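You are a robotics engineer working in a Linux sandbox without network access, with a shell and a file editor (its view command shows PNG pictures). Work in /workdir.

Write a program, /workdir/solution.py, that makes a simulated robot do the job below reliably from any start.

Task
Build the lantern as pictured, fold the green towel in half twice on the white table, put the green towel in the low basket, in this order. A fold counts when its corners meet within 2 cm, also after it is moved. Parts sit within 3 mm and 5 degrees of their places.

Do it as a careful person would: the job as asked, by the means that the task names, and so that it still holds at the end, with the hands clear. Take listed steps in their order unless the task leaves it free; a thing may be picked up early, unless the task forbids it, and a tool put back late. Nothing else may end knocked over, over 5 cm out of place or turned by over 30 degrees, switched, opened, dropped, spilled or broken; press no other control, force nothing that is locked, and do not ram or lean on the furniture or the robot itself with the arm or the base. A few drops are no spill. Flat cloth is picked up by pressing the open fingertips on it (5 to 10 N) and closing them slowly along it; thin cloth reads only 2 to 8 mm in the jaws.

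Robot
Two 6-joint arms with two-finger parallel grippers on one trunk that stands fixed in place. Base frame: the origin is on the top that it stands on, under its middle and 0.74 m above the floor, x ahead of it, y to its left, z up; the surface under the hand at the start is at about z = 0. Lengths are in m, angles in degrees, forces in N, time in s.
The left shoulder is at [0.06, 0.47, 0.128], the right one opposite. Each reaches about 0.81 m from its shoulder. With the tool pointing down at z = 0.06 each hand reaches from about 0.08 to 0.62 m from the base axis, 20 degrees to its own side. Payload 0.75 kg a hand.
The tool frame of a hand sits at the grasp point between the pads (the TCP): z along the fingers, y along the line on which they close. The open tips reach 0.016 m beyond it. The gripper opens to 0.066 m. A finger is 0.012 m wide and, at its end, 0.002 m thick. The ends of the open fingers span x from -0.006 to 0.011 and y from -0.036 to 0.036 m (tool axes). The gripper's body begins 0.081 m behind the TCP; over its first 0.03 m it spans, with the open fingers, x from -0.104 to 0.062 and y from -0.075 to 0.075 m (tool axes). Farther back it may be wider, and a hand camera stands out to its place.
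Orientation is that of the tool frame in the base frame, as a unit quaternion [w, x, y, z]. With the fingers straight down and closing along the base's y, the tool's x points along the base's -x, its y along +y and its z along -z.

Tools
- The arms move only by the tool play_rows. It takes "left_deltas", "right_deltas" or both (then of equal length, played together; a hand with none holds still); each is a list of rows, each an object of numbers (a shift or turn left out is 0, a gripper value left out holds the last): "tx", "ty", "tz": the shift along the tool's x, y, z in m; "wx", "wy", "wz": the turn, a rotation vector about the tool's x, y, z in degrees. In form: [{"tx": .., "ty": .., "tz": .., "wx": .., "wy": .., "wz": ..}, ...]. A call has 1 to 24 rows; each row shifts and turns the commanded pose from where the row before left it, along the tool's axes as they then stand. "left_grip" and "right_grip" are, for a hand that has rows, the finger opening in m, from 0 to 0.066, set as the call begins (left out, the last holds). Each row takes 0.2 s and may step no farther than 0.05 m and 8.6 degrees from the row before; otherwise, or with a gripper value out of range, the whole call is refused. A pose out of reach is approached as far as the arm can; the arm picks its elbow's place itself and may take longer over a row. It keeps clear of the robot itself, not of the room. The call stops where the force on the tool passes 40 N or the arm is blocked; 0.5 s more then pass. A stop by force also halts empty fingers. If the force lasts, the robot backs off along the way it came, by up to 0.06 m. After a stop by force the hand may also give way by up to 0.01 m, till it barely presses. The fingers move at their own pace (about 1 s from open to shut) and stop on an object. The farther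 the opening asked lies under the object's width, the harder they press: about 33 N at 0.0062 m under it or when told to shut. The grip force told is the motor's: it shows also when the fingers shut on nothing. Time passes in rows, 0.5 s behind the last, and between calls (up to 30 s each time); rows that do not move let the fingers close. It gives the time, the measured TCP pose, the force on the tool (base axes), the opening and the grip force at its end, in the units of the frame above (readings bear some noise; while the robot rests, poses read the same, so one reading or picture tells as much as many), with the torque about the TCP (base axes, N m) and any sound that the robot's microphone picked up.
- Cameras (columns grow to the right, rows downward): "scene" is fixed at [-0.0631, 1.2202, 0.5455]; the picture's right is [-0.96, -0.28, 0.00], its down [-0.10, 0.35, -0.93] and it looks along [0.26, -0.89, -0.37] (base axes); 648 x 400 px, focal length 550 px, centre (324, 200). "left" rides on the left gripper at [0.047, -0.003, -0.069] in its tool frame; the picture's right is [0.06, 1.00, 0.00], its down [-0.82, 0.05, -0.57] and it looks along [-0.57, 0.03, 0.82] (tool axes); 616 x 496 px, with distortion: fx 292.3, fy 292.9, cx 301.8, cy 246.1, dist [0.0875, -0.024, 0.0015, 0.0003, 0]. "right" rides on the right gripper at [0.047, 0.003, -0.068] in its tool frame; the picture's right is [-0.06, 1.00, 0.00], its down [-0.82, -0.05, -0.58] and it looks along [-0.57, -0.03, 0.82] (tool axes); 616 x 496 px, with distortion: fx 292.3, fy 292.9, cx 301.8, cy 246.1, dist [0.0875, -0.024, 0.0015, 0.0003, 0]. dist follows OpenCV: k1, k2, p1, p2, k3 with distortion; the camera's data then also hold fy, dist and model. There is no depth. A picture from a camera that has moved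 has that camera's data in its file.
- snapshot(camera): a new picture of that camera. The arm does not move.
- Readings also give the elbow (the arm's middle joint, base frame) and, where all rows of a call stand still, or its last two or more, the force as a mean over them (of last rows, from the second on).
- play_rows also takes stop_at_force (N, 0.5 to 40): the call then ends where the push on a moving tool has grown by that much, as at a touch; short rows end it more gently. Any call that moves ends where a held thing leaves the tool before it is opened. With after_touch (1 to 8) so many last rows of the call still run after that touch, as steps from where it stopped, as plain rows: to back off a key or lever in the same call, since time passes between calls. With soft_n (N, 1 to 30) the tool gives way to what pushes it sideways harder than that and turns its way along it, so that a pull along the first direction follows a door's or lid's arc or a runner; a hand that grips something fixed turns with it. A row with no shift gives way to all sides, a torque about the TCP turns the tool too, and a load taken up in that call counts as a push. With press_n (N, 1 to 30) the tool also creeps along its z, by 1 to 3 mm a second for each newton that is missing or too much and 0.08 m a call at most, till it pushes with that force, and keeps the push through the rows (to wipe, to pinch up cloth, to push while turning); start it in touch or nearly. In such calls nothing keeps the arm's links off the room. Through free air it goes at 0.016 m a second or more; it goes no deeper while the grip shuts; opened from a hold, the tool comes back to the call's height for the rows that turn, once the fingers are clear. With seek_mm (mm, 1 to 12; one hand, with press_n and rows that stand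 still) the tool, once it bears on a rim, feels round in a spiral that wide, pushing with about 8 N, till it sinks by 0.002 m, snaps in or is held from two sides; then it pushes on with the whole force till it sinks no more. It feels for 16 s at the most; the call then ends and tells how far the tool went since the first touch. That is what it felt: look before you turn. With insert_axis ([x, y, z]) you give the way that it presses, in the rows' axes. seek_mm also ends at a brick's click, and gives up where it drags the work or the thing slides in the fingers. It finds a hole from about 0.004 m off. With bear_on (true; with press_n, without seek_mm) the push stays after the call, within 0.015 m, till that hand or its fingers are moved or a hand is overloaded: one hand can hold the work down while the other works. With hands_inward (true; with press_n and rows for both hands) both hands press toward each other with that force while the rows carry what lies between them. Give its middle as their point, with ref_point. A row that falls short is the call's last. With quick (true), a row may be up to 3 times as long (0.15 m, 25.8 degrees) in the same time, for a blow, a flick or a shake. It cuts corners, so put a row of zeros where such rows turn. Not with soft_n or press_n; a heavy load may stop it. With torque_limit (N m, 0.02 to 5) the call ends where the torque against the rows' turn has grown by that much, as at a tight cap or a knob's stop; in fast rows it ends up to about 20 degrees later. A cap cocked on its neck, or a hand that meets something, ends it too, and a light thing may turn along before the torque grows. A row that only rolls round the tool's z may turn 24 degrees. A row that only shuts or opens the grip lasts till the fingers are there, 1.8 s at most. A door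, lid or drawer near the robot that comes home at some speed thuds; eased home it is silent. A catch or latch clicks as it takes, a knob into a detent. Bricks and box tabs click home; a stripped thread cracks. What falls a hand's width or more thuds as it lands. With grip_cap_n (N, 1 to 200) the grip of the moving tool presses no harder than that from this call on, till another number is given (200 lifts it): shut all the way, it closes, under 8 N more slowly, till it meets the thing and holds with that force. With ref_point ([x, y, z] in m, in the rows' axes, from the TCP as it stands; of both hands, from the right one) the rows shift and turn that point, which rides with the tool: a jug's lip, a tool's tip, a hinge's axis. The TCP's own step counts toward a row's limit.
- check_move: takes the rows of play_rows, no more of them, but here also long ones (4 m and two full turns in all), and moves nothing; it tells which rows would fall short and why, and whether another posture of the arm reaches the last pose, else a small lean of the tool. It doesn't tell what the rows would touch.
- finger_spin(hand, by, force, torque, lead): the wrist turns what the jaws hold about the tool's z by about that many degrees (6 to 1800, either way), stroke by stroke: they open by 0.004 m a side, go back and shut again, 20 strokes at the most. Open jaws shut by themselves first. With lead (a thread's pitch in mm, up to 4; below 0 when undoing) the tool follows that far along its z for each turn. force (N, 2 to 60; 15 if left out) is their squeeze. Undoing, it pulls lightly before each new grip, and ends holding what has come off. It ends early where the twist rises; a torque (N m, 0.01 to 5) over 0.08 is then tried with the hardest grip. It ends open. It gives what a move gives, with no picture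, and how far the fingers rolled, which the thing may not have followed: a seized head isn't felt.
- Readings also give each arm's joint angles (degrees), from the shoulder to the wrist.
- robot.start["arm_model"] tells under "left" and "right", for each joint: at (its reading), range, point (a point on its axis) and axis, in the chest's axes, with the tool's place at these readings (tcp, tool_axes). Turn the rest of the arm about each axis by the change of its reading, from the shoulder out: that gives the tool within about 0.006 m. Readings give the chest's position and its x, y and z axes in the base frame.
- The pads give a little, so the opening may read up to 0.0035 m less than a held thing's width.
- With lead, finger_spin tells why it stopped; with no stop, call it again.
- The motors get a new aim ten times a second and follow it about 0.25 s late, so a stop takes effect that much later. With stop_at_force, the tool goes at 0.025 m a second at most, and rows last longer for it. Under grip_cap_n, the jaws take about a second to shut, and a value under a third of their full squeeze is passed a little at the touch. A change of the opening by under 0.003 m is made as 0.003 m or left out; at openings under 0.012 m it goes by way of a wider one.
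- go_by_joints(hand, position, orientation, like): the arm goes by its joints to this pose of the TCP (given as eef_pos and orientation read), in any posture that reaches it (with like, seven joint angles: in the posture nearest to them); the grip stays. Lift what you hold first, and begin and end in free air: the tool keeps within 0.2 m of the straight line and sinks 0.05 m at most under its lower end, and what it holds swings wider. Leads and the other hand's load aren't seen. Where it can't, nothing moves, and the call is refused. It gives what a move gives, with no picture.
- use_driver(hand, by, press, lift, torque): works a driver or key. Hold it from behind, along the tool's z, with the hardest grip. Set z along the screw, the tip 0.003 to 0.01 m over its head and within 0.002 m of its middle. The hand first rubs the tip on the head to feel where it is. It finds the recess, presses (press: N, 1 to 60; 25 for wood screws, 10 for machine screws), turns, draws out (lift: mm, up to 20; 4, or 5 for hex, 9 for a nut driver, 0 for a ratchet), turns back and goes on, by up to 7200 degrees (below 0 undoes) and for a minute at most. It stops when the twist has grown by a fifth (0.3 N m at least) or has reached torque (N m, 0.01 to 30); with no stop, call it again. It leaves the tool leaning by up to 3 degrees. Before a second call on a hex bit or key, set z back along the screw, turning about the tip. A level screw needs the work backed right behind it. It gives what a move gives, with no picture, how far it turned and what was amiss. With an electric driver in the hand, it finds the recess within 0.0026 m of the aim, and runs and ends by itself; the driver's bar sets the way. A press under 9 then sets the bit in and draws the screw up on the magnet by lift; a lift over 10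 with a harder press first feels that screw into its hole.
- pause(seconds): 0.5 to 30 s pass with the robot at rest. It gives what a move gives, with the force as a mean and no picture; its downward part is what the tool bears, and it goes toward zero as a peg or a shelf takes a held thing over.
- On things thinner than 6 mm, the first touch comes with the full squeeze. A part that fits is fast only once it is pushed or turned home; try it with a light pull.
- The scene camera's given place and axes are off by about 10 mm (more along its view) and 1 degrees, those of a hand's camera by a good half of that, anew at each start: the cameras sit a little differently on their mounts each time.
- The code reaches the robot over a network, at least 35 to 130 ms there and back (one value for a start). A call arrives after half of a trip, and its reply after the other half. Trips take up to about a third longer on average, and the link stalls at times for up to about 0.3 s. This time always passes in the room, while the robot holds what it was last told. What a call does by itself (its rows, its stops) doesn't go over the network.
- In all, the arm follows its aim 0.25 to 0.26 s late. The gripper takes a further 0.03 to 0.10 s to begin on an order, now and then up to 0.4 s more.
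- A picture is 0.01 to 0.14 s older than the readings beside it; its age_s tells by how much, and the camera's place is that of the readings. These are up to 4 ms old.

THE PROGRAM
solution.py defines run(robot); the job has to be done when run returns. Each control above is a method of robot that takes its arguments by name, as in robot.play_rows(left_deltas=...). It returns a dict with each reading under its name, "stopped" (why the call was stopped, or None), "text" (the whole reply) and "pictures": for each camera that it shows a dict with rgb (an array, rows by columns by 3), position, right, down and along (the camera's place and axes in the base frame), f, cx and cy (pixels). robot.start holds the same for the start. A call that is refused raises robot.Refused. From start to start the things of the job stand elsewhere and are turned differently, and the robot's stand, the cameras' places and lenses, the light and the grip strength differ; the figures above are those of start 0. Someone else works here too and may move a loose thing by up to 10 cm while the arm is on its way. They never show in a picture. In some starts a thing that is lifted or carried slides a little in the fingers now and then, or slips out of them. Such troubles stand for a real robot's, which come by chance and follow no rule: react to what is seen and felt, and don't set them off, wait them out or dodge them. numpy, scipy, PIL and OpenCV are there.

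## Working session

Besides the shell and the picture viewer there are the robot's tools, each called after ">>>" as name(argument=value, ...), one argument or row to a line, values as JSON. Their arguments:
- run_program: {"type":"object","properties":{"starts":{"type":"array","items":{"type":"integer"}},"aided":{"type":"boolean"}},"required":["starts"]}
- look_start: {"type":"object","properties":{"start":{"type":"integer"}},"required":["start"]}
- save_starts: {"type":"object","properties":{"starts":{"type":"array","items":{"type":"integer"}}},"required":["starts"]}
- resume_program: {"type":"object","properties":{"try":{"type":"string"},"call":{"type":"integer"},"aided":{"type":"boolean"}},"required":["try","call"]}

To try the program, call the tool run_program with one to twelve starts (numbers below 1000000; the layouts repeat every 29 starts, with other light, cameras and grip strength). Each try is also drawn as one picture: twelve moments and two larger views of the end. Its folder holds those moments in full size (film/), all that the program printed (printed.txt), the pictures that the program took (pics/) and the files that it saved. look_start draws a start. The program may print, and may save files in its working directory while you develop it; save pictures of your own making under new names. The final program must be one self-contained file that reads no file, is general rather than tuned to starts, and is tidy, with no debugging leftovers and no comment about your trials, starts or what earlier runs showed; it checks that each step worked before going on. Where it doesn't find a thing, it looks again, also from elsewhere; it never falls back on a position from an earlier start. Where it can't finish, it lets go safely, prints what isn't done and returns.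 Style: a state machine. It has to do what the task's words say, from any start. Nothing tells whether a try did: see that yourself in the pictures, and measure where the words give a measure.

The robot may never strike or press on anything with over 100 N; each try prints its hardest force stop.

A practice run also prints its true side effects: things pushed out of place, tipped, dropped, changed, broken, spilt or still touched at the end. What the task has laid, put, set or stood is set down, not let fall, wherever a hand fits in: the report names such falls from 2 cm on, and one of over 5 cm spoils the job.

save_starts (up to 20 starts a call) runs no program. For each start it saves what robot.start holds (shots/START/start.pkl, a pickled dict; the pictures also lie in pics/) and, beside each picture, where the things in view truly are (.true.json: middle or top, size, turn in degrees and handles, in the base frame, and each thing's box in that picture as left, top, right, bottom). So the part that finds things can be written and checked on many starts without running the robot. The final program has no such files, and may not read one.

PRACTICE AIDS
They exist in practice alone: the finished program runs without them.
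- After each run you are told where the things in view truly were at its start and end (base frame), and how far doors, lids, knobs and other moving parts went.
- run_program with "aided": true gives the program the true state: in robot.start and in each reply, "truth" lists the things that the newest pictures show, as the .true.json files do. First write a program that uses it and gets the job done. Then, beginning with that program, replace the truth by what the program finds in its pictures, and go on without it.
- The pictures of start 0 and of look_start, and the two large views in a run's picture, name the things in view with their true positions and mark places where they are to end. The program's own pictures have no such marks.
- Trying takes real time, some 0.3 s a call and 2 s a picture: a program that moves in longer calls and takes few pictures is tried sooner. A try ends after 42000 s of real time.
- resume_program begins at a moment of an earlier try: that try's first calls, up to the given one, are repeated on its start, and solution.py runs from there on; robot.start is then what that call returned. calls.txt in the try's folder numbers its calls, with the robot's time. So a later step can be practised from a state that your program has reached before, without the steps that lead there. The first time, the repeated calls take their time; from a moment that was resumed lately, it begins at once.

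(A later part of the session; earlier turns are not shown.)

```bash
cd /workdir && cat src/70_towel.py
```

```text
# ---------------------------------------------------------------- handling the towel

LOOKOUTS = [(0.35, 0.1, 0.0), (0.35, -0.2, 0.0), (0.35, -0.45, 0.0), (0.35, 0.35, 0.0)]
# How far the towel may lie from its place, by the number of folds: ahead or back, to the left, to the right, turned.
LEEWAY = [(0.015, 0.015, 0.015, 8), (0.045, 0.025, 0.018, 12), (0.07, 0.14, 0.021, 25)]
LANDING = -0.02                            # how far to the right the left hand can lay an edge down while it leans back
INSET = 0.018                              # how far from its tip the fingers take a corner
CORNER_OPENING = 0.064
# How far the hands aim beyond their goals and beside them. The inner layers of the second fold come out longer
# than the outer ones; the first fold is laid aside by half of that, so that both pairs of corners share it.
FIRST_AIM, SECOND_AIM = {"left": (0.019, 0.01), "right": (0.032, 0.015)}, {"left": (0.0235, -0.001)}
# The way of the lower fingertip in under the folded towel: the share of the depth, and how far beside the hold.
SLICE, SLICE_LEAN = [(-0.33, 0.105), (0.22, 0.055), (0.61, 0.022), (0.83, -0.008), (1.0, 0.006)], 42
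# The way of the fingertips as they lay it in the basket: along it, share of the way across, height, lean, rows.
# The hand leans as the towel lands just as it did when it took it, so that the upper half keeps its length.
LAY = [(0.06, 0.1, 0.315, 30, 6), (0.135, 0.1, 0.222, 42, 7), (0.1, 0.15, 0.183, 42, 4), (0.028, 0.35, 0.107, 42, 6),
       (-0.03, 0.45, 0.055, 30, 5), (-0.065, 0.45, 0.038, 30, 4)]
OPEN_END, OPEN_SIDE = -1, 1                # the edges that meet at the corners of the folded towel
TUG_ASIDE = {OPEN_END: -0.022, OPEN_SIDE: 0.028}
TUG_LEAN, TUG_STROKE = 15, 0.014
EMPTY = 0.001                              # fingers that shut farther than this hold no cloth
HOLDING = {1: 0.002, 2: 0.004, 4: 0.0085}  # and farther than this, not all of so many layers
HANGING = 0.008                            # the same for four layers once they hang in them


def within_reach(arm, tips, R):
    """The hand with its fingertips at a point, leaning away from the shoulder as far as that takes."""
    for lean in range(0, 61):
        pose = tips_at(tips, turned(direction(arm.bearing(tips) - 90) * lean) @ R)
        joints = arm.joints_for(pose)
        if joints is not None and joints[2] > 36:
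            return pose
    raise Trouble(f"the {arm.side} hand cannot reach {tips.round(3)}")


def at_ease(arm, *poses):
    """Whether the arm reaches these poses with some way left in every joint."""
    joints = [arm.joints_for(pose, margin=4) for pose in poses]
    return all(q is not None and q[2] > 36 for q in joints)


def track(arm, stops):
    """Rows that take the fingertips through these (point, axes, number of rows)."""
    last, path = Pose(arm.target.outward(TIPS), arm.target.R), []
    for point, R, count in stops:
        goal = Pose(point, within_reach(arm, point, R).R)
        between = [last.toward(goal, (i + 1) / count) for i in range(count)]
        path += [arm.needs(within_reach(arm, pose.p, pose.R)) for pose in between]
        last = goal
    return path


def rise_angle(layers, opening):
    """The lean at which one fingertip stands on the table and the other on so many layers."""
    return np.degrees(np.arcsin(min(0.5, (0.0035, 0.0055)[layers - 1] / max(opening, MM))))


def edge_at(rim, across):
    """How far inward the towel begins at a place beside a corner."""
    inward = rim[(np.abs(rim[:, 1] - across) < 0.008) & (np.abs(rim[:, 0]) < 0.02), 0]
    return inward.mean() - 0.001 if len(inward) else 0.0


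class Pinch:
    """A hand's hold on an edge of the towel: the outer finger comes from beside it, the inner one from above."""

    def __init__(self, arm, inward, facing, aside=0.0, depth=0.04, opening=0.055):
        self.arm, self.inward, self.opening = arm, inward, opening
        self.along, self.across = direction(inward), direction(inward + 90)
        self.facing = facing               # where the camera looks, from the inward heading
        self.aside = aside                 # how far the hold is from the corner, along `across`
        self.depth = depth                 # and how far from the edge
        self.nod = 0.0

    def axes(self, lean, nod=0.0):
        """The hand with its fingertips leaning inward, and by `nod` the way that the camera looks."""
        return turned(-self.across * lean) @ hand_axes(self.inward + self.facing, nod)

    def pose(self, tips, lean):
        return tips_at(tips, self.axes(lean, self.nod))

    def gape(self, opening, lean):
        """From between the fingertips to the tip of the inner finger."""
        jaws = self.axes(lean, self.nod)[:, 1]
        return jaws * np.sign(jaws @ self.along) * opening / 2


class Hands:
    """What the two hands can do with cloth: look at it, slide it, take it, carry it and let it go."""

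    def __init__(self, rig, lantern):
        self.rig, self.left, self.right = rig, rig.left, rig.right
        self.lantern, self.basket = lantern, None
        self.paths, self.summit = {}, 0    # the carry under way, and the row from which it goes on rather than back

    def other(self, arm):
        return self.right if arm is self.left else self.left

    def nearer_arm(self, point):
        return self.left if point[1] > 0 else self.right

    def room(self, arm, pose, opening=OPEN):
        """How far the hand in this pose stays from the other hand, the lantern, the trunk, the basket and the table's back."""
        points, others = pose.outward(hand_hull(opening)), self.other(arm).target.outward(hand_hull(0.0))
        posts = np.array([(*self.lantern[:2], FOOT.radius, SEAT[CROWN] + CROWN.height), (0, 0, 0.05, 0.5)])
        return min(np.linalg.norm(points[:, None] - others, axis=2).min() - 0.025, clearance(points, posts),
                   self.basket.clearance(points) - 0.004, (0.545 + 0.3 * points[:, 2] - points[:, 0]).min())

    def reach(self, arm, pose):
        """Goes to a pose over the lantern and the basket, or just over the towel if it is near."""
        arm.travel(pose, 0.07 if length((arm.target.p - pose.p)[:2]) < 0.08 else 0.15, OPEN)

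    def park(self, arm):
        bearing = -35 if arm is self.left else 35
        pose = Pose(at_height(arm.shoulder + direction(bearing) * 0.2, 0.22), hand_axes(bearing))
        if length(arm.target.p - pose.p) > 0.02:
            arm.travel(pose, 0.15, OPEN)

    def camera_over(self, arm, spot, yaw, height, lean=0):
        """The hand with its camera at this height and the spot in the part of the picture that the fingers leave free."""
        for lean in range(lean, 50, 2):
            R = hand_axes(yaw, lean)
            eye = at_height(spot, height) - direction(yaw) * height * np.tan(np.radians(lean + 14))
            pose = Pose(eye - R @ arm.mount.p, R)
            if arm.reaches(pose) and arm.needs(pose)[2] > 34:
                return pose
        raise Trouble(f"the {arm.side} hand cannot look at {spot.round(3)}")

    def look_at(self, spot):
        arm = self.nearer_arm(spot)
        self.park(self.other(arm))
        arm.travel(self.camera_over(arm, spot, arm.bearing(spot), 0.32), 0.15, OPEN)
        return arm.look()

    def inspect(self, arm, corner):
        """A close view of a corner of the towel."""
        ways = []
        for aside in (0, -20, 20, -40, 40, -60, 60):
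            for lean in (14, 6):
                try:
                    pose = self.camera_over(arm, corner.tip, corner.inward + aside, 0.165, lean)
                except Trouble:
                    continue
                ways += [pose] if self.room(arm, pose) > 0.015 else []
        self.reach(arm, ways[0] if ways else self.camera_over(arm, corner.tip, arm.bearing(corner.tip), 0.2))
        return arm.look()

    def settle(self, arm, point, R, opening=None):
        """Brings the fingertips to rest at a point in free air, from above."""
        for attempt in range(5):
            arm.play(arm.ease_down(tips_at(point, R), 0.005), opening)
            if length(arm.tips - point) < 0.0012:
                break

    def touch(self, arm, point, R, opening=None, deepest=0.016):
        """Lowers the fingertips till they bear on something at this point or not far below it; gives their height."""
        lag = 0.002 * max(1.0, length((point - arm.shoulder)[:2]) / 0.39) ** 2     # less than this is the joints' friction
        self.settle(arm, point + UP * 0.013, R, opening)
        for height in point[2] + np.arange(0.003, -deepest, -0.0015):
            arm.move(tips_at(at_height(point, height), R), step=0.003, free=False)
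            if arm.tips[2] > height + lag:
                return arm.tips[2]
        raise Trouble("the fingers find nothing to rest on")

    def slide(self, grip, goal, turn, layers):
        """Slides and turns the towel by pressing the open fingertips on it."""
        def poses(yaw, lean, z):
            return [tips_at(at_height(grip + (goal - grip) * share, z), hand_axes(yaw + turn * share, lean))
                    for share in np.linspace(0, 1, 7)]

        ways = [(lean + abs(wrapped(yaw + turn / 2 - arm.bearing(grip))) / 10, arm, yaw, lean)
                for arm in (self.left, self.right) for yaw in heading(goal - grip) + np.array([0, 180]) for lean in range(0, 46, 3)
                if at_ease(arm, *poses(yaw, lean, 0.0), *poses(yaw, lean, 0.06))]
        if not ways:
            raise Trouble("the towel is out of reach")
        _, arm, yaw, lean = min(ways, key=lambda way: way[0])
        self.park(self.other(arm))
        self.reach(arm, poses(yaw, lean, 0.06)[0])
        height = self.touch(arm, at_height(grip, layers * LAYER), hand_axes(yaw, lean)) - 0.0035
        arm.move(*poses(yaw, lean, height), step=0.008, free=False)
        note("slid", arm.side, lean, grip / MM, (goal - grip) / MM, turn, (arm.tips - goal) / MM, arm.force)
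        arm.move(arm.target.shifted(UP * 0.05), step=0.01)

    def way_to(self, arm, corner):
        """The hand's axes for a corner: the fingers close across it, and lean only along it."""
        ways = []
        for half_turn in (0, 180):
            for skew in range(-15, 16, 5):
                for lean in range(-21, 46, 3):
                    poses = [tips_at(corner.inset(INSET) + UP * z, hand_axes(corner.inward + half_turn + skew, lean)) for z in (0, 0.05)]
                    if at_ease(arm, *poses):
                        room = min(0.02, *(self.room(arm, pose, CORNER_OPENING) for pose in poses))
                        awkward = abs(lean) * (2 if lean < 0 else 1) + 1.5 * abs(skew) + half_turn / 10 + abs(arm.needs(poses[0])[5]) / 10
                        ways += [(awkward - 2 * room / MM, poses[0].R)] if room > 0 else []
        if not ways:
            raise Trouble("a corner of the towel is out of reach")
        return min(ways, key=lambda way: way[0])[1]

    def hover(self, arm, point, R):
        """Brings the fingertips down to a point, and no lower, as they begin to shut: that makes the arm sink a little."""
        aim = point
        for attempt in range(3):
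            self.settle(arm, point + UP * 0.0145, R, CORNER_OPENING)
            arm.move(tips_at(aim, R), step=0.002, free=False)
            arm.hold_still(2, grip=CORNER_OPENING - 0.008)
            note("hover", (arm.tips - point) / MM)
            if arm.tips[2] > point[2] - 0.0018:
                break
            aim = aim + UP * (point[2] - arm.tips[2]) / 2

    def take(self, arm, corner, below=0):
        """Takes a corner from above: one that lies within the towel, or one with so many layers right under it."""
        for attempt in range(2):
            R = self.way_to(arm, corner)
            self.reach(arm, tips_at(corner.inset(INSET) + UP * 0.05, R))
            guess, corner = corner, find_corner(arm.look(), corner, 0.04)
            if corner is None:
                raise Trouble("a corner of the towel is not where it was")
            if length(corner.tip - guess.tip) < 0.025 and abs(wrapped(corner.inward - guess.inward)) < 15:
                break
        place, beside = corner.inset(INSET), at_height(corner.inset(-0.025), 0)
        under = self.touch(arm, beside if below else at_height(place, LAYER), R, CORNER_OPENING) + below * LAYER
        for height in under + np.arange(0.0055, -0.003, -0.0014):      # the fingers shut just clear of the cloth below
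            self.hover(arm, at_height(place, height), R)
            at = arm.tips - at_height(place, under)
            arm.hold_still(5, grip=0)
            note("take", arm.side, "touch", under / MM, "shut", at / MM, (arm.tips[2] - under) / MM, "lean", 180 - Pose(R=R).tilt(), "w", arm.opening / MM)
            if arm.opening > HOLDING[1]:
                return corner
        raise Trouble("the fingers have missed the towel")

    def sight_edge(self, pinch, corner, layers, stations):
        """Looks closely at the edge beside a corner, with a nod that suits these (inward, across, lean) of the fingertips.
        Gives a frame at the corner, with x inward, and the towel's rim in it."""
        arm, height = pinch.arm, level((layers + 1) // 2)
        frame = Pose(at_height(corner.tip, 0), about_z(pinch.inward))

        def poses(nod):
            lookout = frame.outward(np.array([0.01, np.clip(pinch.aside, -0.02, 0.02), 0])) - pinch.axes(0, max(nod, 0))[:, 2] * 0.08
            places = [(lookout, 4 * layers)] + [(frame.outward(np.array([x, y, 0])), tilt) for x, y, tilt in stations]
            return [tips_at(place, pinch.axes(tilt, nod)) for place, tilt in places]

        for attempt in range(2):
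            nods = [nod for nod in range(-30, 31, 3) if at_ease(arm, *poses(nod))]
            if not nods:
                raise Trouble("an edge of the towel is out of reach")
            pinch.nod = min(nods, key=abs)
            self.reach(arm, poses(pinch.nod)[0])
            view = arm.look()
            guess, corner = corner, find_corner(view, Corner(at_height(corner.tip, height), corner.inward), 0.035, uppermost=False)
            if corner is None:
                raise Trouble("a corner of the towel is not where it was")
            frame = Pose(at_height(corner.tip, 0), frame.R)
            if length((corner.tip - guess.tip)[:2]) < 0.025:
                break
        return frame, frame.inward(np.pad(Spread([view], height).rim, ((0, 0), (0, 1))))

    def straddle(self, pinch, corner, layers):
        """Sets the open fingers astride the edge beside a corner and presses them down."""
        arm, lean = pinch.arm, rise_angle(layers, pinch.opening)
        scooping = [(pinch.depth, pinch.aside, rise_angle(layers, 0))] if layers > 1 else []
        frame, rim = self.sight_edge(pinch, corner, layers, [(0.01, pinch.aside, lean)] + scooping)
        edge, R = frame.outward(np.array([edge_at(rim, pinch.aside), pinch.aside, 0])), pinch.axes(lean, pinch.nod)
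        middle = edge + pinch.along * (pinch.depth - pinch.opening / 2)
< truncated lines 268-359 >
...nd its own, as they were seen to lie there
        self.overhang = 0.0                # how far other layers stand out beyond the lowest
        self.open_corner = None            # where all four corners lie, when it is folded twice
        self.ledges = {}                   # how far the uppermost layer has been seen to end short at each edge
        self.pinch = None                  # the hold by which the folded towel is carried

    def find_basket(self):
        hands, views = self.hands, []
        for spot in sorted(np.array(LOOKOUTS), key=lambda spot: spot[1]):
            views.append(hands.look_at(spot))
            basket = find_basket(views, spot, 3)
            if basket:
                views += [hands.look_at(basket.middle + direction(basket.turn) * end) for end in (-0.12, 0.06)]
                basket = find_basket(views, basket.middle, 4, basket.turn + np.arange(-9, 9.1, 1))
            if basket:
                hands.basket = basket
                return
        raise Trouble("the basket is not in sight")

    def look_over(self):
        """Looks till the towel's whole outline has been seen, and tells from its size how often it is folded."""
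        views, spots = [], ([self.spread.middle] if self.spread else []) + list(np.array(LOOKOUTS))
        while spots and len(views) < 10:
            views.append(self.hands.look_at(spots.pop(0)))
            spread = Spread(views, level(min(self.folds + 1, 2)))
            if spread.area > 0.01 and len(spread.unseen) < 8:
                self.spread = spread.measure()
                self.size = self.size or spread.depth * spread.width
                self.folds = int(np.clip(round(np.log2(self.size / (spread.depth * spread.width))), 0, 2))
                self.open_corner = Corner(spread.corners[0].tip, spread.turn + 45)
                note("spread", self.folds, spread.area * 1e4, spread.middle[:2] / MM, spread.turn, *[c.tip[:2] / MM for c in spread.corners])
                return spread
            if spread.area > 0.01:
                crowd = (np.linalg.norm(spread.unseen[:, None] - spread.unseen, axis=2) < 0.1).sum(1)
                spots.insert(0, at_height(spread.unseen[crowd.argmax()], 0))
        raise Trouble("the towel is not wholly in sight")

    def flaps(self):
        """The corners that lie turned over on the open towel, each with the place where it belongs."""
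        flaps = [(self.spread.flap(corner), corner.tip) for corner in self.spread.corners]
        return [(flap, place) for flap, place in flaps if flap]

    def turn_back(self, corners, below=0):
        """Each hand takes a corner and lays it out flat at its place."""
        stops = {}
        for arm, (corner, place) in corners.items():
            start = self.hands.take(arm, corner, below).tip
            way, half, R = unit(at_height(place - start, 0)), length(place - start) / 2, arm.target.R
            stops[arm] = [(at_height(start + way * (half - 0.015), max(half - 0.025, 0.035)), R, 6 + 3 * below),
                          (at_height(place - way * min(0.065, 0.8 * half), 0.035), turned(np.cross(UP, way) * 15) @ R, 7 + 3 * below)]
        self.hands.carry(stops, 1)
        self.hands.release(*stops)

    def open_flap(self):
        corner, place = self.flaps()[-1]
        arm = self.hands.nearer_arm(0.7 * corner.tip + 0.3 * place)
        self.hands.park(self.hands.other(arm))
        self.turn_back({arm: (corner, place)})

    def open_fold(self):
        spread = self.spread
        back = direction(spread.turn) * 2 * spread.depth if self.folds == 1 else direction(spread.turn + 90) * 2 * spread.width
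        self.turn_back({arm: (top, top.tip + back + unit(back) * 0.04) for arm, top in self.tops.items()}, self.folds)

    def place(self):
        """Where the towel's middle should lie for the next step: in reach, and clear of the basket and the lantern."""
        basket, half = self.hands.basket, self.spread.width / 2
        rim = basket.frame.outward(np.array([[-1, 1, 0], [1, 1, 0]]) * [basket.LENGTH / 2, basket.WIDTH / 2, 0])[:, 1].max()
        right_end = max(min((-0.16, -0.16, -0.11)[self.folds], self.hands.lantern[1] - 0.11 - 2 * half), rim + 0.155)
        return np.array([(0.325, 0.275, 0.275)[self.folds], right_end + half, 0.0])

    def out_of_place(self):
        off = (self.place() - self.spread.middle)[:2]
        along, leftward, rightward, turn = LEEWAY[self.folds]
        return abs(off[0]) > along or not -leftward < off[1] < rightward or abs(self.spread.turn) > turn

    def slide(self):
        place, middle, turn = self.place(), self.spread.middle, -self.spread.turn
        way = place - middle
        if length(way) < 0.03 and abs(turn) > 5:                   # it is turned by drawing one end aside
            way = direction(self.spread.turn + 90) * np.sign(way[1])
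        grip = middle if self.folds == 2 else self.spread.leading_spot(way, 0.038)
        self.hands.slide(grip, place + about_z(turn) @ (grip - middle), turn, 2 ** self.folds)
        self.spread.middle = place

    def fold(self, pinches, goals, span, aim, lean):
        """Lifts the pinched edge upright, sights the goals of its corners again and lays it down on them."""
        hands, layers = self.hands, 2 ** self.folds
        arms, rows = [pinch.arm for pinch in pinches], int(span / 0.035)
        note("shut", *[arm.opening / MM for arm in arms]); tr(self, '')
        if any(arm.opening < HOLDING[layers] for arm in arms):
            raise Trouble("the fingers have missed the towel")
        self.goals = dict(zip(arms, goals))

        def stop(pinch, height, lean, rows, back=0.0, nod=0.0):
            """The fingertips with so much of the cloth hanging from them, the rest lying where it belongs."""
            height, (beyond, beside) = min(height, span / 2 - pinch.depth), aim[pinch.arm.side]
            place = (at_height(self.goals[pinch.arm].tip, height + 0.002 + 0.006 * layers) + pinch.across * (pinch.aside + beside)
                     + pinch.along * (beyond - pinch.depth - height - back))
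            return place, pinch.axes(lean, nod), rows

        def lift(pinch):
            """The way up. For the second fold it draws the rest of the towel along to where its goal is to lie."""
            start = at_height(pinch.arm.tips, 0.025) + pinch.along * 0.015, pinch.arm.target.R, 3
            if self.folds == 0:
                return [start, stop(pinch, span, 12, rows, 0.01)]
            taut, R, _ = stop(pinch, span, 12, rows, 0.112)
            return [start, (taut + pinch.across * 0.02, R, rows), stop(pinch, span, 12, 4, 0.01, -12)]

        hands.carry({pinch.arm: lift(pinch) for pinch in pinches}, 3, free=True)
        for pinch in pinches:
            expected = self.goals[pinch.arm]
            self.goals[pinch.arm] = find_corner(pinch.arm.look(), expected, 0.04 + 0.02 * self.folds, uppermost=False) or expected
            note("goal", pinch.arm.side, (self.goals[pinch.arm].tip - expected.tip)[:2] / MM)
            if self.folds:                 # with no pleat in the jaws, the corners come down nearer to the fingers
                pinch.aside -= np.interp(pinch.arm.opening, (0.005, 0.0058), (0.009, 0.0))
        hands.carry({pinch.arm: [stop(pinch, span, 10, 2), stop(pinch, 0.05, -0.6 * lean, rows),
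                                 stop(pinch, 0.015 + 0.005 * layers, -lean, 5)] for pinch in pinches}, 0)
        hands.release(*arms, opening=0.03, away=pinches[0].along * 0.04 + UP * 0.035)

    def fold_once(self):
        near_right, far_right, far_left, near_left = self.spread.corners
        inward, arms = self.spread.turn + 180, (self.right, self.left)
        pinches = [Pinch(self.right, inward, -90, -0.018, opening=0.045), Pinch(self.left, inward, 90, 0.018, opening=0.045)]
        for pinch, corner in zip(pinches, (far_right, far_left)):
            self.hands.straddle(pinch, corner, 1)
        self.rig.play({arm: [None] * 5 for arm in arms}, dict.fromkeys(arms, 0), free=False)
        for pinch in pinches:              # any other hold than on a plain pleat leaves less of the edge beyond the jaws
            pinch.depth -= np.interp(pinch.arm.opening, (0.003, 0.004, 0.008), (0.005, 0.0, 0.004))
        goals = [Corner(goal.tip - direction(inward) * 0.015, goal.inward) for goal in (near_right, near_left)]
        self.fold(pinches, goals, self.spread.depth, FIRST_AIM, 35)

    def fold_twice(self):
        near_right, _, _, near_left = self.spread.corners
        pinch = Pinch(self.left, self.spread.turn - 90, 90, 0.05, 0.043, 0.049)
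        self.hands.park(self.right)
        self.hands.straddle(pinch, near_left, 2)
        self.hands.scoop(pinch)
        goal = Corner(near_right.tip - pinch.along * np.clip(LANDING - near_right.tip[1], 0, 0.17), near_right.inward)
        self.fold([pinch], [goal], self.spread.width, SECOND_AIM, 28)

    def corners_meet(self, tolerance):
        """Whether the uppermost corners lie on those below; one that doesn't show is taken to lie where it was sighted."""
        near_right, _, _, near_left = self.spread.corners
        corners = {self.right: near_right, self.left: near_left} if self.folds == 1 else {self.left: near_right}
        self.hands.park(self.right)
        gaps, self.tops = [], {}
        for arm, corner in corners.items():
            highest, lowest = (Corner(at_height(corner.tip, level(layers)), corner.inward) for layers in (2 * self.folds, 1))
            view = self.hands.inspect(arm, highest)
            fallen_short = self.folds == 1 and find_corner(view, Corner(highest.inset(0.1), corner.inward), 0.07)
            top, outline = fallen_short or find_corner(view, highest, 0.035), find_corner(view, lowest, 0.035, uppermost=False)
            if top is None or outline is None:
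                raise Trouble("a corner of the fold is not to be seen")
            self.tops[arm] = top
            gaps += [length((top.tip - lower.tip)[:2]) for lower in (outline, self.goals.get(arm, outline))]
            self.overhang = (self.goals.get(arm, outline).tip - outline.tip) @ direction(self.spread.turn + 90)
            note("misfit", arm.side, (top.tip - outline.tip)[:2] / MM, (top.tip - self.goals.get(arm, outline).tip)[:2] / MM)
        if max(gaps) > tolerance:
            return False
        self.goals = {}
        return True

    def even_up(self, edge, allowed, floor=0.0):
        """Draws the uppermost layer out if it ends too far short of the others, as long as that helps; tells whether it did."""
        pinch = Pinch(self.right, self.open_corner.inward - 45 * edge, 90 * edge, TUG_ASIDE[edge], opening=0.032)
        self.hands.park(self.left)
        frame, rim = self.hands.sight_edge(pinch, self.open_corner, 4, [(0.02, pinch.aside, TUG_LEAN)])
        self.spread.middle = self.spread.middle + at_height(frame.p - self.open_corner.tip, 0)
        self.open_corner.tip = frame.p
        ledge = ledge_width(self.right.look(), frame, edge, floor + level(4))
        note("ledge", ledge / MM)
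        self.ledges.setdefault(edge, []).append(ledge)
        in_vain = np.sum(np.diff(self.ledges[edge]) > -0.0015)
        if ledge < allowed or in_vain > (1 if ledge > 0.018 else 0):
            return False
        inward = edge_at(rim, pinch.aside) + max(0.005, ledge - 0.02) + 0.006 * in_vain
        self.hands.tug(pinch, frame.outward(np.array([inward, pinch.aside, floor + 0.011])))
        return True

    def pick_up(self):
        """Takes all four layers by their open end, beside the corners, and lifts them till they hang free."""
        hands, arm, corner, self.ledges = self.hands, self.right, self.open_corner, {}
        self.pinch = pinch = Pinch(arm, self.spread.turn + 90, -90, -0.032, np.clip(0.04 + self.overhang, 0.038, 0.05))
        hands.slice_under(pinch, corner)
        note("shut", arm.opening / MM); tr(self, '')
        if arm.opening < HOLDING[4]:
            raise Trouble("the fingers have not caught all layers")
        start = arm.tips

        def lift(*stops, free=True):
            hands.carry({arm: [(at_height(start, z) + pinch.along * inward, pinch.axes(lean, pinch.nod), rows)
                               for inward, z, lean, rows in stops]}, len(stops), free)

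        lift((0.025, 0.075, 30, 5), (0.068, 0.13, 24, 5))
        strip = corner.tip + pinch.along * 0.043 - pinch.across * 0.05
        green, _, valid = cloth_from_above(arm.look(), Chart(strip - (0.03, 0.012, 0), strip + (0.03, 0.012, 0), 0.002), level(1))
        note("left behind", (green * valid).sum() / valid.sum() * 100, valid.mean() * 100)
        left_behind = (green * valid).sum() > 0.65 * valid.sum()
        if left_behind:                    # the rising fold has pushed that layer aside
            start = start + pinch.across * PUSHED
        if left_behind or arm.opening < HANGING:
            lift((0.035, 0.075, 30, 5), (0.0, start[2] + 0.003, SLICE_LEAN, 5), free=False)
            self.overhang = max(self.overhang, 0.0) + 0.005
            raise Trouble("the lowest layer is not in the hold")
        lift((0.075, 0.22, 12, 4), (0.075, 0.33, 12, 4))

    def lay_in(self):
        """Sights the basket again, lets the towel's lower end down at its far end and draws the rest toward the near end."""
        hands, arm = self.hands, self.right
        centred = self.spread.depth / 2 + self.pinch.aside

        def over_basket(x, y, z, lean, rows):
            point, axes = hands.basket.frame.outward(np.array([x, y, z])), Pinch(arm, hands.basket.turn, -90).axes
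            lean = next((less for less in range(lean, 0, -3) if at_ease(arm, tips_at(point, axes(less)))), 12)
            return point, axes(lean), rows

        views = []
        for x, y, rows in ((0.0, 0.13, 16), (0.08, 0.06, 4), (-0.08, 0.06, 5)):
            hands.carry({arm: [over_basket(x, y, 0.33, 12, rows)]}, 0, free=True)
            views.append(arm.look())
            seen = find_basket(views, hands.basket.middle, 4, hands.basket.turn + np.arange(-30, 31, 1.5))
            if seen and length(seen.middle - hands.basket.middle) < 0.015:
                break
        else:
            hands.basket = seen or hands.basket
        stops = [over_basket(x, centred * share, z, lean, rows) for x, share, z, lean, rows in LAY]
        note("lean", *[180 - Pose(R=R).tilt() for _, R, _ in stops])
        hands.carry({arm: stops}, 0); tr(self, '')
        hands.release(arm, away=-arm.target.R[:, 2] * 0.07)

    def lies_in_basket(self):
        basket = self.hands.basket
        spread = Spread([self.hands.look_at(basket.middle + direction(basket.turn) * end) for end in (-0.1, 0.04)], 0.025)
        note("inside", spread.area * 1e4, basket.overstep(np.pad(spread.rim, ((0, 0), (0, 1)))) / MM)
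        if spread.area < 0.02 or basket.overstep(np.pad(spread.rim, ((0, 0), (0, 1)))) > 0.008:
            return False
        self.open_corner = Corner(spread.measure().corners[3].tip, spread.turn - 45)
        return True
```

```bash
cd /workdir && cat src/90_job.py && cat final.sh mk.sh && wc src/*
```

```text
# ---------------------------------------------------------------- the job

class Job:
    """The state machine. Each state does one step and names the next; trouble leads to its fallback state."""

    FALLBACK = {"survey": "survey", "place_foot": "put_back", "pick_part": "put_back", "stand_part_up": "put_back",
                "fit_part": "put_back", "check_part": "put_back", "put_back": "put_back", "find_basket": "find_basket",
                "even_end": "even_side", "even_side": "pick_up_towel", "check_basket": "finish", "even_in_basket": "finish"}
    SETBACKS, ATTEMPTS = 16, 10            # allowed for one part or one fold; and how often the towel is handled for a fold
    TOLERANCE = {1: 0.023, 2: 0.045}       # how far apart the corners of a fresh fold may seem to lie
    MEETING = 0.02                         # and how far in the end

    def __init__(self, robot):
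        self.rig = Rig(robot)
        self.lantern, self.towel = Lantern(self.rig), None
        self.state, self.setbacks, self.attempts = "survey", 0, 0
        self.parts = list(PARTS)           # still to be put in place
        self.carried = False               # whether the part in turn has been over the lantern
        self.good_folds, self.in_basket = 0, False

    def step(self):
        try:
            self.state = getattr(self, self.state)()
        except (Trouble, self.rig.robot.Refused) as trouble:
            print(f"{self.state}: {trouble}")
            note("TROUBLE", trouble)
            grave = isinstance(trouble, Jam) or self.state in ("survey", "check_fold")      # more of the same seldom helps
            self.setbacks += 5 if grave else 1
            if self.state == "finish":
                self.state = None
            else:
                self.state = self.FALLBACK.get(self.state, "let_go") if self.setbacks <= self.SETBACKS else "finish"

    def park(self, arm, bearing):
        arm.travel(Pose(at_height(arm.shoulder + direction(bearing) * 0.24, 0.24), hand_axes(bearing)), 0.2, OPEN)

    def survey(self):
        self.park(self.rig.right, 40)
        self.lantern.survey(-2 * self.setbacks)
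        self.park(self.rig.left, 0)
        self.lantern.calibrate_other_arm(self.rig.right)
        self.park(self.rig.right, 40)
        return "place_foot"

    def next_part(self):
        self.parts.pop(0)
        self.setbacks, self.carried = 0, False
        return "pick_part" if self.parts else "find_basket"

    def place_foot(self):
        site = self.lantern.site()
        if length((site - self.lantern.places[FOOT])[:2]) > 0.01:
            self.lantern.pick(FOOT)
            self.lantern.set_down(FOOT, site)
            if not self.lantern.find_foot(self.rig.left.look(), 0.006):
                raise Trouble("the foot does not stand where it was set down")
        return self.next_part()

    def pick_part(self):
        self.lantern.pick(self.parts[0])
        return "stand_part_up" if is_lying(Pose(R=self.lantern.tilt)) else "fit_part"

    def stand_part_up(self):
        self.lantern.set_down(self.parts[0], self.lantern.stood_at)
        return "pick_part"

    def fit_part(self):
        self.carried = True
        self.lantern.fit(self.parts[0])
        return "check_part"

    def check_part(self):
        self.carried = False
        if not self.lantern.is_seated(self.parts[0]):
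            raise Trouble(f"the {self.parts[0].name} does not sit in its place")
        self.lantern.accept(self.parts[0])
        return self.next_part()

    def put_back(self):
        fallen = self.lantern.part_lost or self.carried and not self.lantern.is_holding()
        self.lantern.put_back(self.parts[0])
        self.carried, self.lantern.part_lost = fallen, False
        if self.lantern.foot_lost:
            self.lantern.look_for(FOOT)
        if self.parts[0] is FOOT:
            return "place_foot"
        return "check_part" if fallen else "pick_part"

    def find_basket(self):
        self.towel = self.towel or Towel(self.rig, self.lantern.places[FOOT])
        self.towel.find_basket()
        return "look_at_towel"

    def look_at_towel(self):
        towel = self.towel
        towel.look_over()
        if self.good_folds == 2 and towel.hands.basket.overstep(towel.spread.middle[None]) < 0:
            return "check_basket"
        self.good_folds = min(self.good_folds, towel.folds)
        if towel.folds > self.good_folds:
            return "check_fold"
        if towel.folds == 0 and towel.flaps():
            return "open_flap"
        return "slide_towel" if towel.out_of_place() else ("fold_once", "fold_twice", "even_end")[towel.folds]

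    def attempt(self, action):
        """Does something to the towel, unless that has been tried too often."""
        self.attempts += 1
        if self.attempts > self.ATTEMPTS:
            self.setbacks = self.SETBACKS
            raise Trouble("the towel does not do as it should")
        action()

    def open_flap(self):
        self.attempt(self.towel.open_flap)
        return "look_at_towel"

    def slide_towel(self):
        self.attempt(self.towel.slide)
        return "look_at_towel"

    def fold_once(self):
        self.attempt(self.towel.fold_once)
        return "look_at_towel"

    def fold_twice(self):
        self.attempt(self.towel.fold_twice)
        return "look_at_towel"

    def check_fold(self):
        if not self.towel.corners_meet(self.TOLERANCE[self.towel.folds]):
            print("check_fold: the corners do not meet")
            return "open_fold"
        self.good_folds, self.setbacks, self.attempts = self.towel.folds, 0, 0
        return "slide_towel" if self.towel.out_of_place() else ("fold_twice", "even_end")[self.good_folds - 1]

    def open_fold(self):
        self.attempt(self.towel.open_fold)
        return "look_at_towel"

    def even_end(self):
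        return "even_end" if self.towel.even_up(OPEN_END, 0.0135) else "even_side"

    def even_side(self):
        if self.towel.even_up(OPEN_SIDE, 0.0075):
            return "even_side"
        return "slide_towel" if self.towel.out_of_place() else "pick_up_towel"

    def pick_up_towel(self):
        self.attempt(self.towel.pick_up)
        return "lay_in_basket"

    def lay_in_basket(self):
        self.towel.lay_in()
        return "check_basket"

    def check_basket(self):
        self.in_basket = self.towel.lies_in_basket()
        return "even_in_basket" if self.in_basket else "finish"

    def even_in_basket(self):
        return "even_in_basket" if self.towel.even_up(OPEN_END, 0.0175, Basket.FLOOR) else "finish"

    def let_go(self):
        self.towel.hands.let_go()
        return "find_basket" if self.good_folds == 2 else "look_at_towel"

    def finish(self):
        """Frees both hands, takes them out of the way and tells what is left undone."""
        undone = [f"the lantern's {shape.name} is not in its place" for shape in self.parts]
        undone += ["the towel is not folded twice"] * (self.good_folds < 2) + ["the towel is not in the basket"] * (not self.in_basket)
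        if self.in_basket and self.towel.ledges.get(OPEN_END, [np.inf])[-1] > self.MEETING:
            undone.append("the corners of the towel are not seen to meet")
        print("Not done: " + "; ".join(undone) if undone else "Done.")
        if self.towel:
            self.towel.hands.let_go()
        elif self.lantern.held is not None:
            self.lantern.put_back(self.parts[0])
        self.park(self.rig.left, -20)
        self.park(self.rig.right, 20)


def run(robot):
    job = Job(robot)
    while job.state:
        job.step()
#!/bin/bash
# builds the tidy solution.py
cd /workdir; cat src/*.py | grep -v -E '^\s*note\(|^\s*at = arm\.tips|self\.force = ' | sed -e "s/; tr(self, '')//" > solution.py
python3 -c "import ast;ast.parse(open('/workdir/solution.py').read())" && wc -l solution.py; grep -n -E 'note\(|\btr\(|truth|open\(|pickle|print\(' solution.py
#!/bin/bash
# usage: mk.sh [python lines]  builds the practice solution.py from src/*, the practice hooks and the given lines
cd /workdir; (cat src/*.py dev/note.py dev/hooks.py; for x in "$@"; do if [ -f "$x" ]; then cat "$x"; else echo "$x"; fi; done) > solution.py; python3 -c "import ast;ast.parse(open('/workdir/solution.py').read())" && wc -l solution.py
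   114    373   3145 src/10_geometry.py
   159    928   7559 src/20_camera.py
   250   1421  12452 src/30_arm.py
   314   2348  18249 src/40_parts.py
   503   3521  29637 src/50_lantern.py
   201   1472  11576 src/60_cloth.py
   596   4405  36232 src/70_towel.py
   188    661   7594 src/90_job.py
  2325  15129 126444 total
```

```bash
cd /workdir && sed -n 264,364p src/70_towel.py
```

```text
        frame, rim = self.sight_edge(pinch, corner, layers, [(0.01, pinch.aside, lean)] + scooping)
        edge, R = frame.outward(np.array([edge_at(rim, pinch.aside), pinch.aside, 0])), pinch.axes(lean, pinch.nod)
        middle = edge + pinch.along * (pinch.depth - pinch.opening / 2)
        touch = self.touch(arm, middle + UP * layers * 0.002, R, pinch.opening)
        give = 0.007 * length((middle - arm.shoulder)[:2])             # the arm is the softer the farther it reaches
        arm.move(tips_at(at_height(middle, touch - give), R), step=0.002, free=False)
        pinch.depth, pinch.aside = (arm.tips - edge) @ pinch.along + pinch.opening / 2, frame.inward(arm.tips)[1]
        note("pinch", arm.side, "nod", pinch.nod, "off", frame.inward(edge)[0] / MM, "touch", touch / MM, "a", pinch.depth / MM, "side", pinch.aside / MM, arm.force)

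    def narrow(self, arm, opening, pose, step):
        """Sets the grip on the way to a pose; loose cloth between the fingers comes and goes, so that is no slip."""
        for attempt in range(3):
            try:
                return arm.play(arm.line(pose, step=step) + [None] * (1 if opening else 3), opening, free=False)
            except Slip:
                continue
            except Jam:
                pose = pose.shifted(UP * 0.002)

    def scoop(self, pinch):
        """Shuts the fingers on two layers in stages. The inner one pins them, the outer one scoops along the table."""
        pin = pinch.arm.target.outward(TIPS) + pinch.gape(pinch.opening, rise_angle(2, pinch.opening))
        for opening, lift in ((0.037, 0), (0.026, 0), (0.014, 0.0007), (0, 0.002)):
            lean = rise_angle(2, opening)
            self.narrow(pinch.arm, opening, pinch.pose(pin + UP * lift - pinch.gape(opening or 0.006, lean), lean), 0.007)

    def slice_under(self, pinch, corner):
        """Draws the outer fingertip along the edge and in under all four layers; then the inner one comes down on them."""
        arm, way = pinch.arm, [(share * pinch.depth, pinch.aside - beside) for share, beside in SLICE]
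        frame, rim = self.sight_edge(pinch, corner, 4, [(x + 0.02, y, SLICE_LEAN) for x, y in way])
        places = [frame.outward(np.array([x + edge_at(rim, y), y, 0])) for x, y in way]

        def outer_tip_at(place, opening=pinch.opening):
            return pinch.pose(place + pinch.gape(opening, SLICE_LEAN), SLICE_LEAN)

        start = outer_tip_at(places[0])
        if self.basket.clearance(start.outward(hand_hull(pinch.opening))) < 0.005:
            raise Trouble("the basket is in the hand's way")
        arm.play(arm.line(start.shifted(UP * 0.025)), pinch.opening)
        table = UP * (self.touch(arm, start.outward(TIPS), start.R) - start.outward(TIPS)[2] - 0.001)
        note("pinch", arm.side, "depth", pinch.depth / MM, "edge", np.array([edge_at(rim, y) for x, y in way]) / MM, "nod", pinch.nod, "touch", table[2] / MM + 1)
        arm.move(*(outer_tip_at(place + table) for place in places), step=0.005, free=False)
        for opening in (0.035, 0.02, 0):
            self.narrow(arm, opening, outer_tip_at(places[-1] + table, opening or 0.012), 0.005)

    def tug(self, pinch, pin):
        """Draws the uppermost layer toward the edge: the outer fingertip pins those that stand out, the inner one drags it."""
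        arm, narrower = pinch.arm, pinch.opening - TUG_STROKE
        start = pinch.pose(pin + pinch.gape(pinch.opening, TUG_LEAN), TUG_LEAN)
        in_basket = self.basket.overstep(pin[None]) < 0
        if in_basket and self.basket.overstep(start.outward(hand_hull(pinch.opening))) > 0:
            raise Trouble("the basket is in the hand's way")
        arm.play(arm.line(start.shifted(UP * 0.035)), pinch.opening)
        self.touch(arm, start.outward(TIPS), start.R, deepest=0.0095 if in_basket else 0.016)    # wires let a fingertip sink in
        note("tips", (arm.target.p - start.p + pin) / MM, arm.force, "room", self.basket.overstep(start.outward(hand_hull(pinch.opening))) / MM)
        self.narrow(arm, narrower, arm.target.shifted(-pinch.gape(TUG_STROKE, TUG_LEAN)), 0.007)
        self.narrow(arm, narrower, arm.target.shifted(UP * 0.04 - pinch.along * 0.014), 0.005)

    def carry(self, stops, summit, free=False):
        """Moves the hands together through their stops; after so many of these there is no way back."""
        self.paths = {arm: [arm.aim] + track(arm, stops[arm]) for arm in stops}
        self.summit = sum(stop[2] for stop in next(iter(stops.values()))[:summit])
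        note("room", *[min(self.room(a, a.true_pose(q), 0.005) for q in p[len(p) // 2:]) / MM for a, p in self.paths.items()])
        self.rig.play({arm: path[1:] for arm, path in self.paths.items()}, {}, free=free)
        note("carried", *[(arm.tips - stops[arm][-1][0]) / MM for arm in stops], *[arm.opening / MM for arm in stops])
        self.paths = {}

    def release(self, *arms, opening=0.04, away=UP * 0.05):
        self.rig.play({arm: [None] * 4 for arm in arms}, {arm: opening for arm in arms}, free=False)
        self.rig.play({arm: track(arm, [(arm.target.outward(TIPS) + away, arm.target.R, 5)]) for arm in arms}, {})

    def let_go(self):
        """Ends a carry that was cut short, at its nearer end, and opens the hands there."""
        paths, self.paths = self.paths, {}
        if any(EMPTY < arm.opening < 0.03 for arm in paths):
            row = int(np.mean([np.abs(np.array(path) - arm.joints).sum(1).argmin() for arm, path in paths.items()]))
            self.rig.play({arm: path[row:] if row > self.summit else path[row:0:-1] for arm, path in paths.items()}, {}, free=False)
        for arm in (self.left, self.right):
            if EMPTY < arm.opening < 0.03 and arm.tips[2] > 0.1:
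                arm.play(track(arm, [(at_height(arm.tips, 0.09), arm.target.R, 12)]), free=False)
            if arm.opening < 0.03 or arm.tips[2] < 0.03:
                self.release(arm, opening=max(0.04, arm.opening), away=-arm.target.R[:, 2] * 0.06)


class Towel:
    """The towel's part of the job. The first fold goes from far to near, the second from left to right."""

    def __init__(self, rig, lantern):
        self.hands, self.left, self.right = Hands(rig, lantern), rig.left, rig.right
        self.rig = rig
        self.spread = None                 # the towel as last seen
        self.size = None                   # of the open towel
        self.folds = 0
        self.goals = {}                    # the corners on which each hand has laid its own
        self.tops = {}                     # and its own, as they were seen to lie there
        self.overhang = 0.0                # how far other layers stand out beyond the lowest
        self.open_corner = None            # where all four corners lie, when it is folded twice
        self.ledges = {}                   # how far the uppermost layer has been seen to end short at each edge
        self.pinch = None                  # the hold by which the folded towel is carried

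    def find_basket(self):
```

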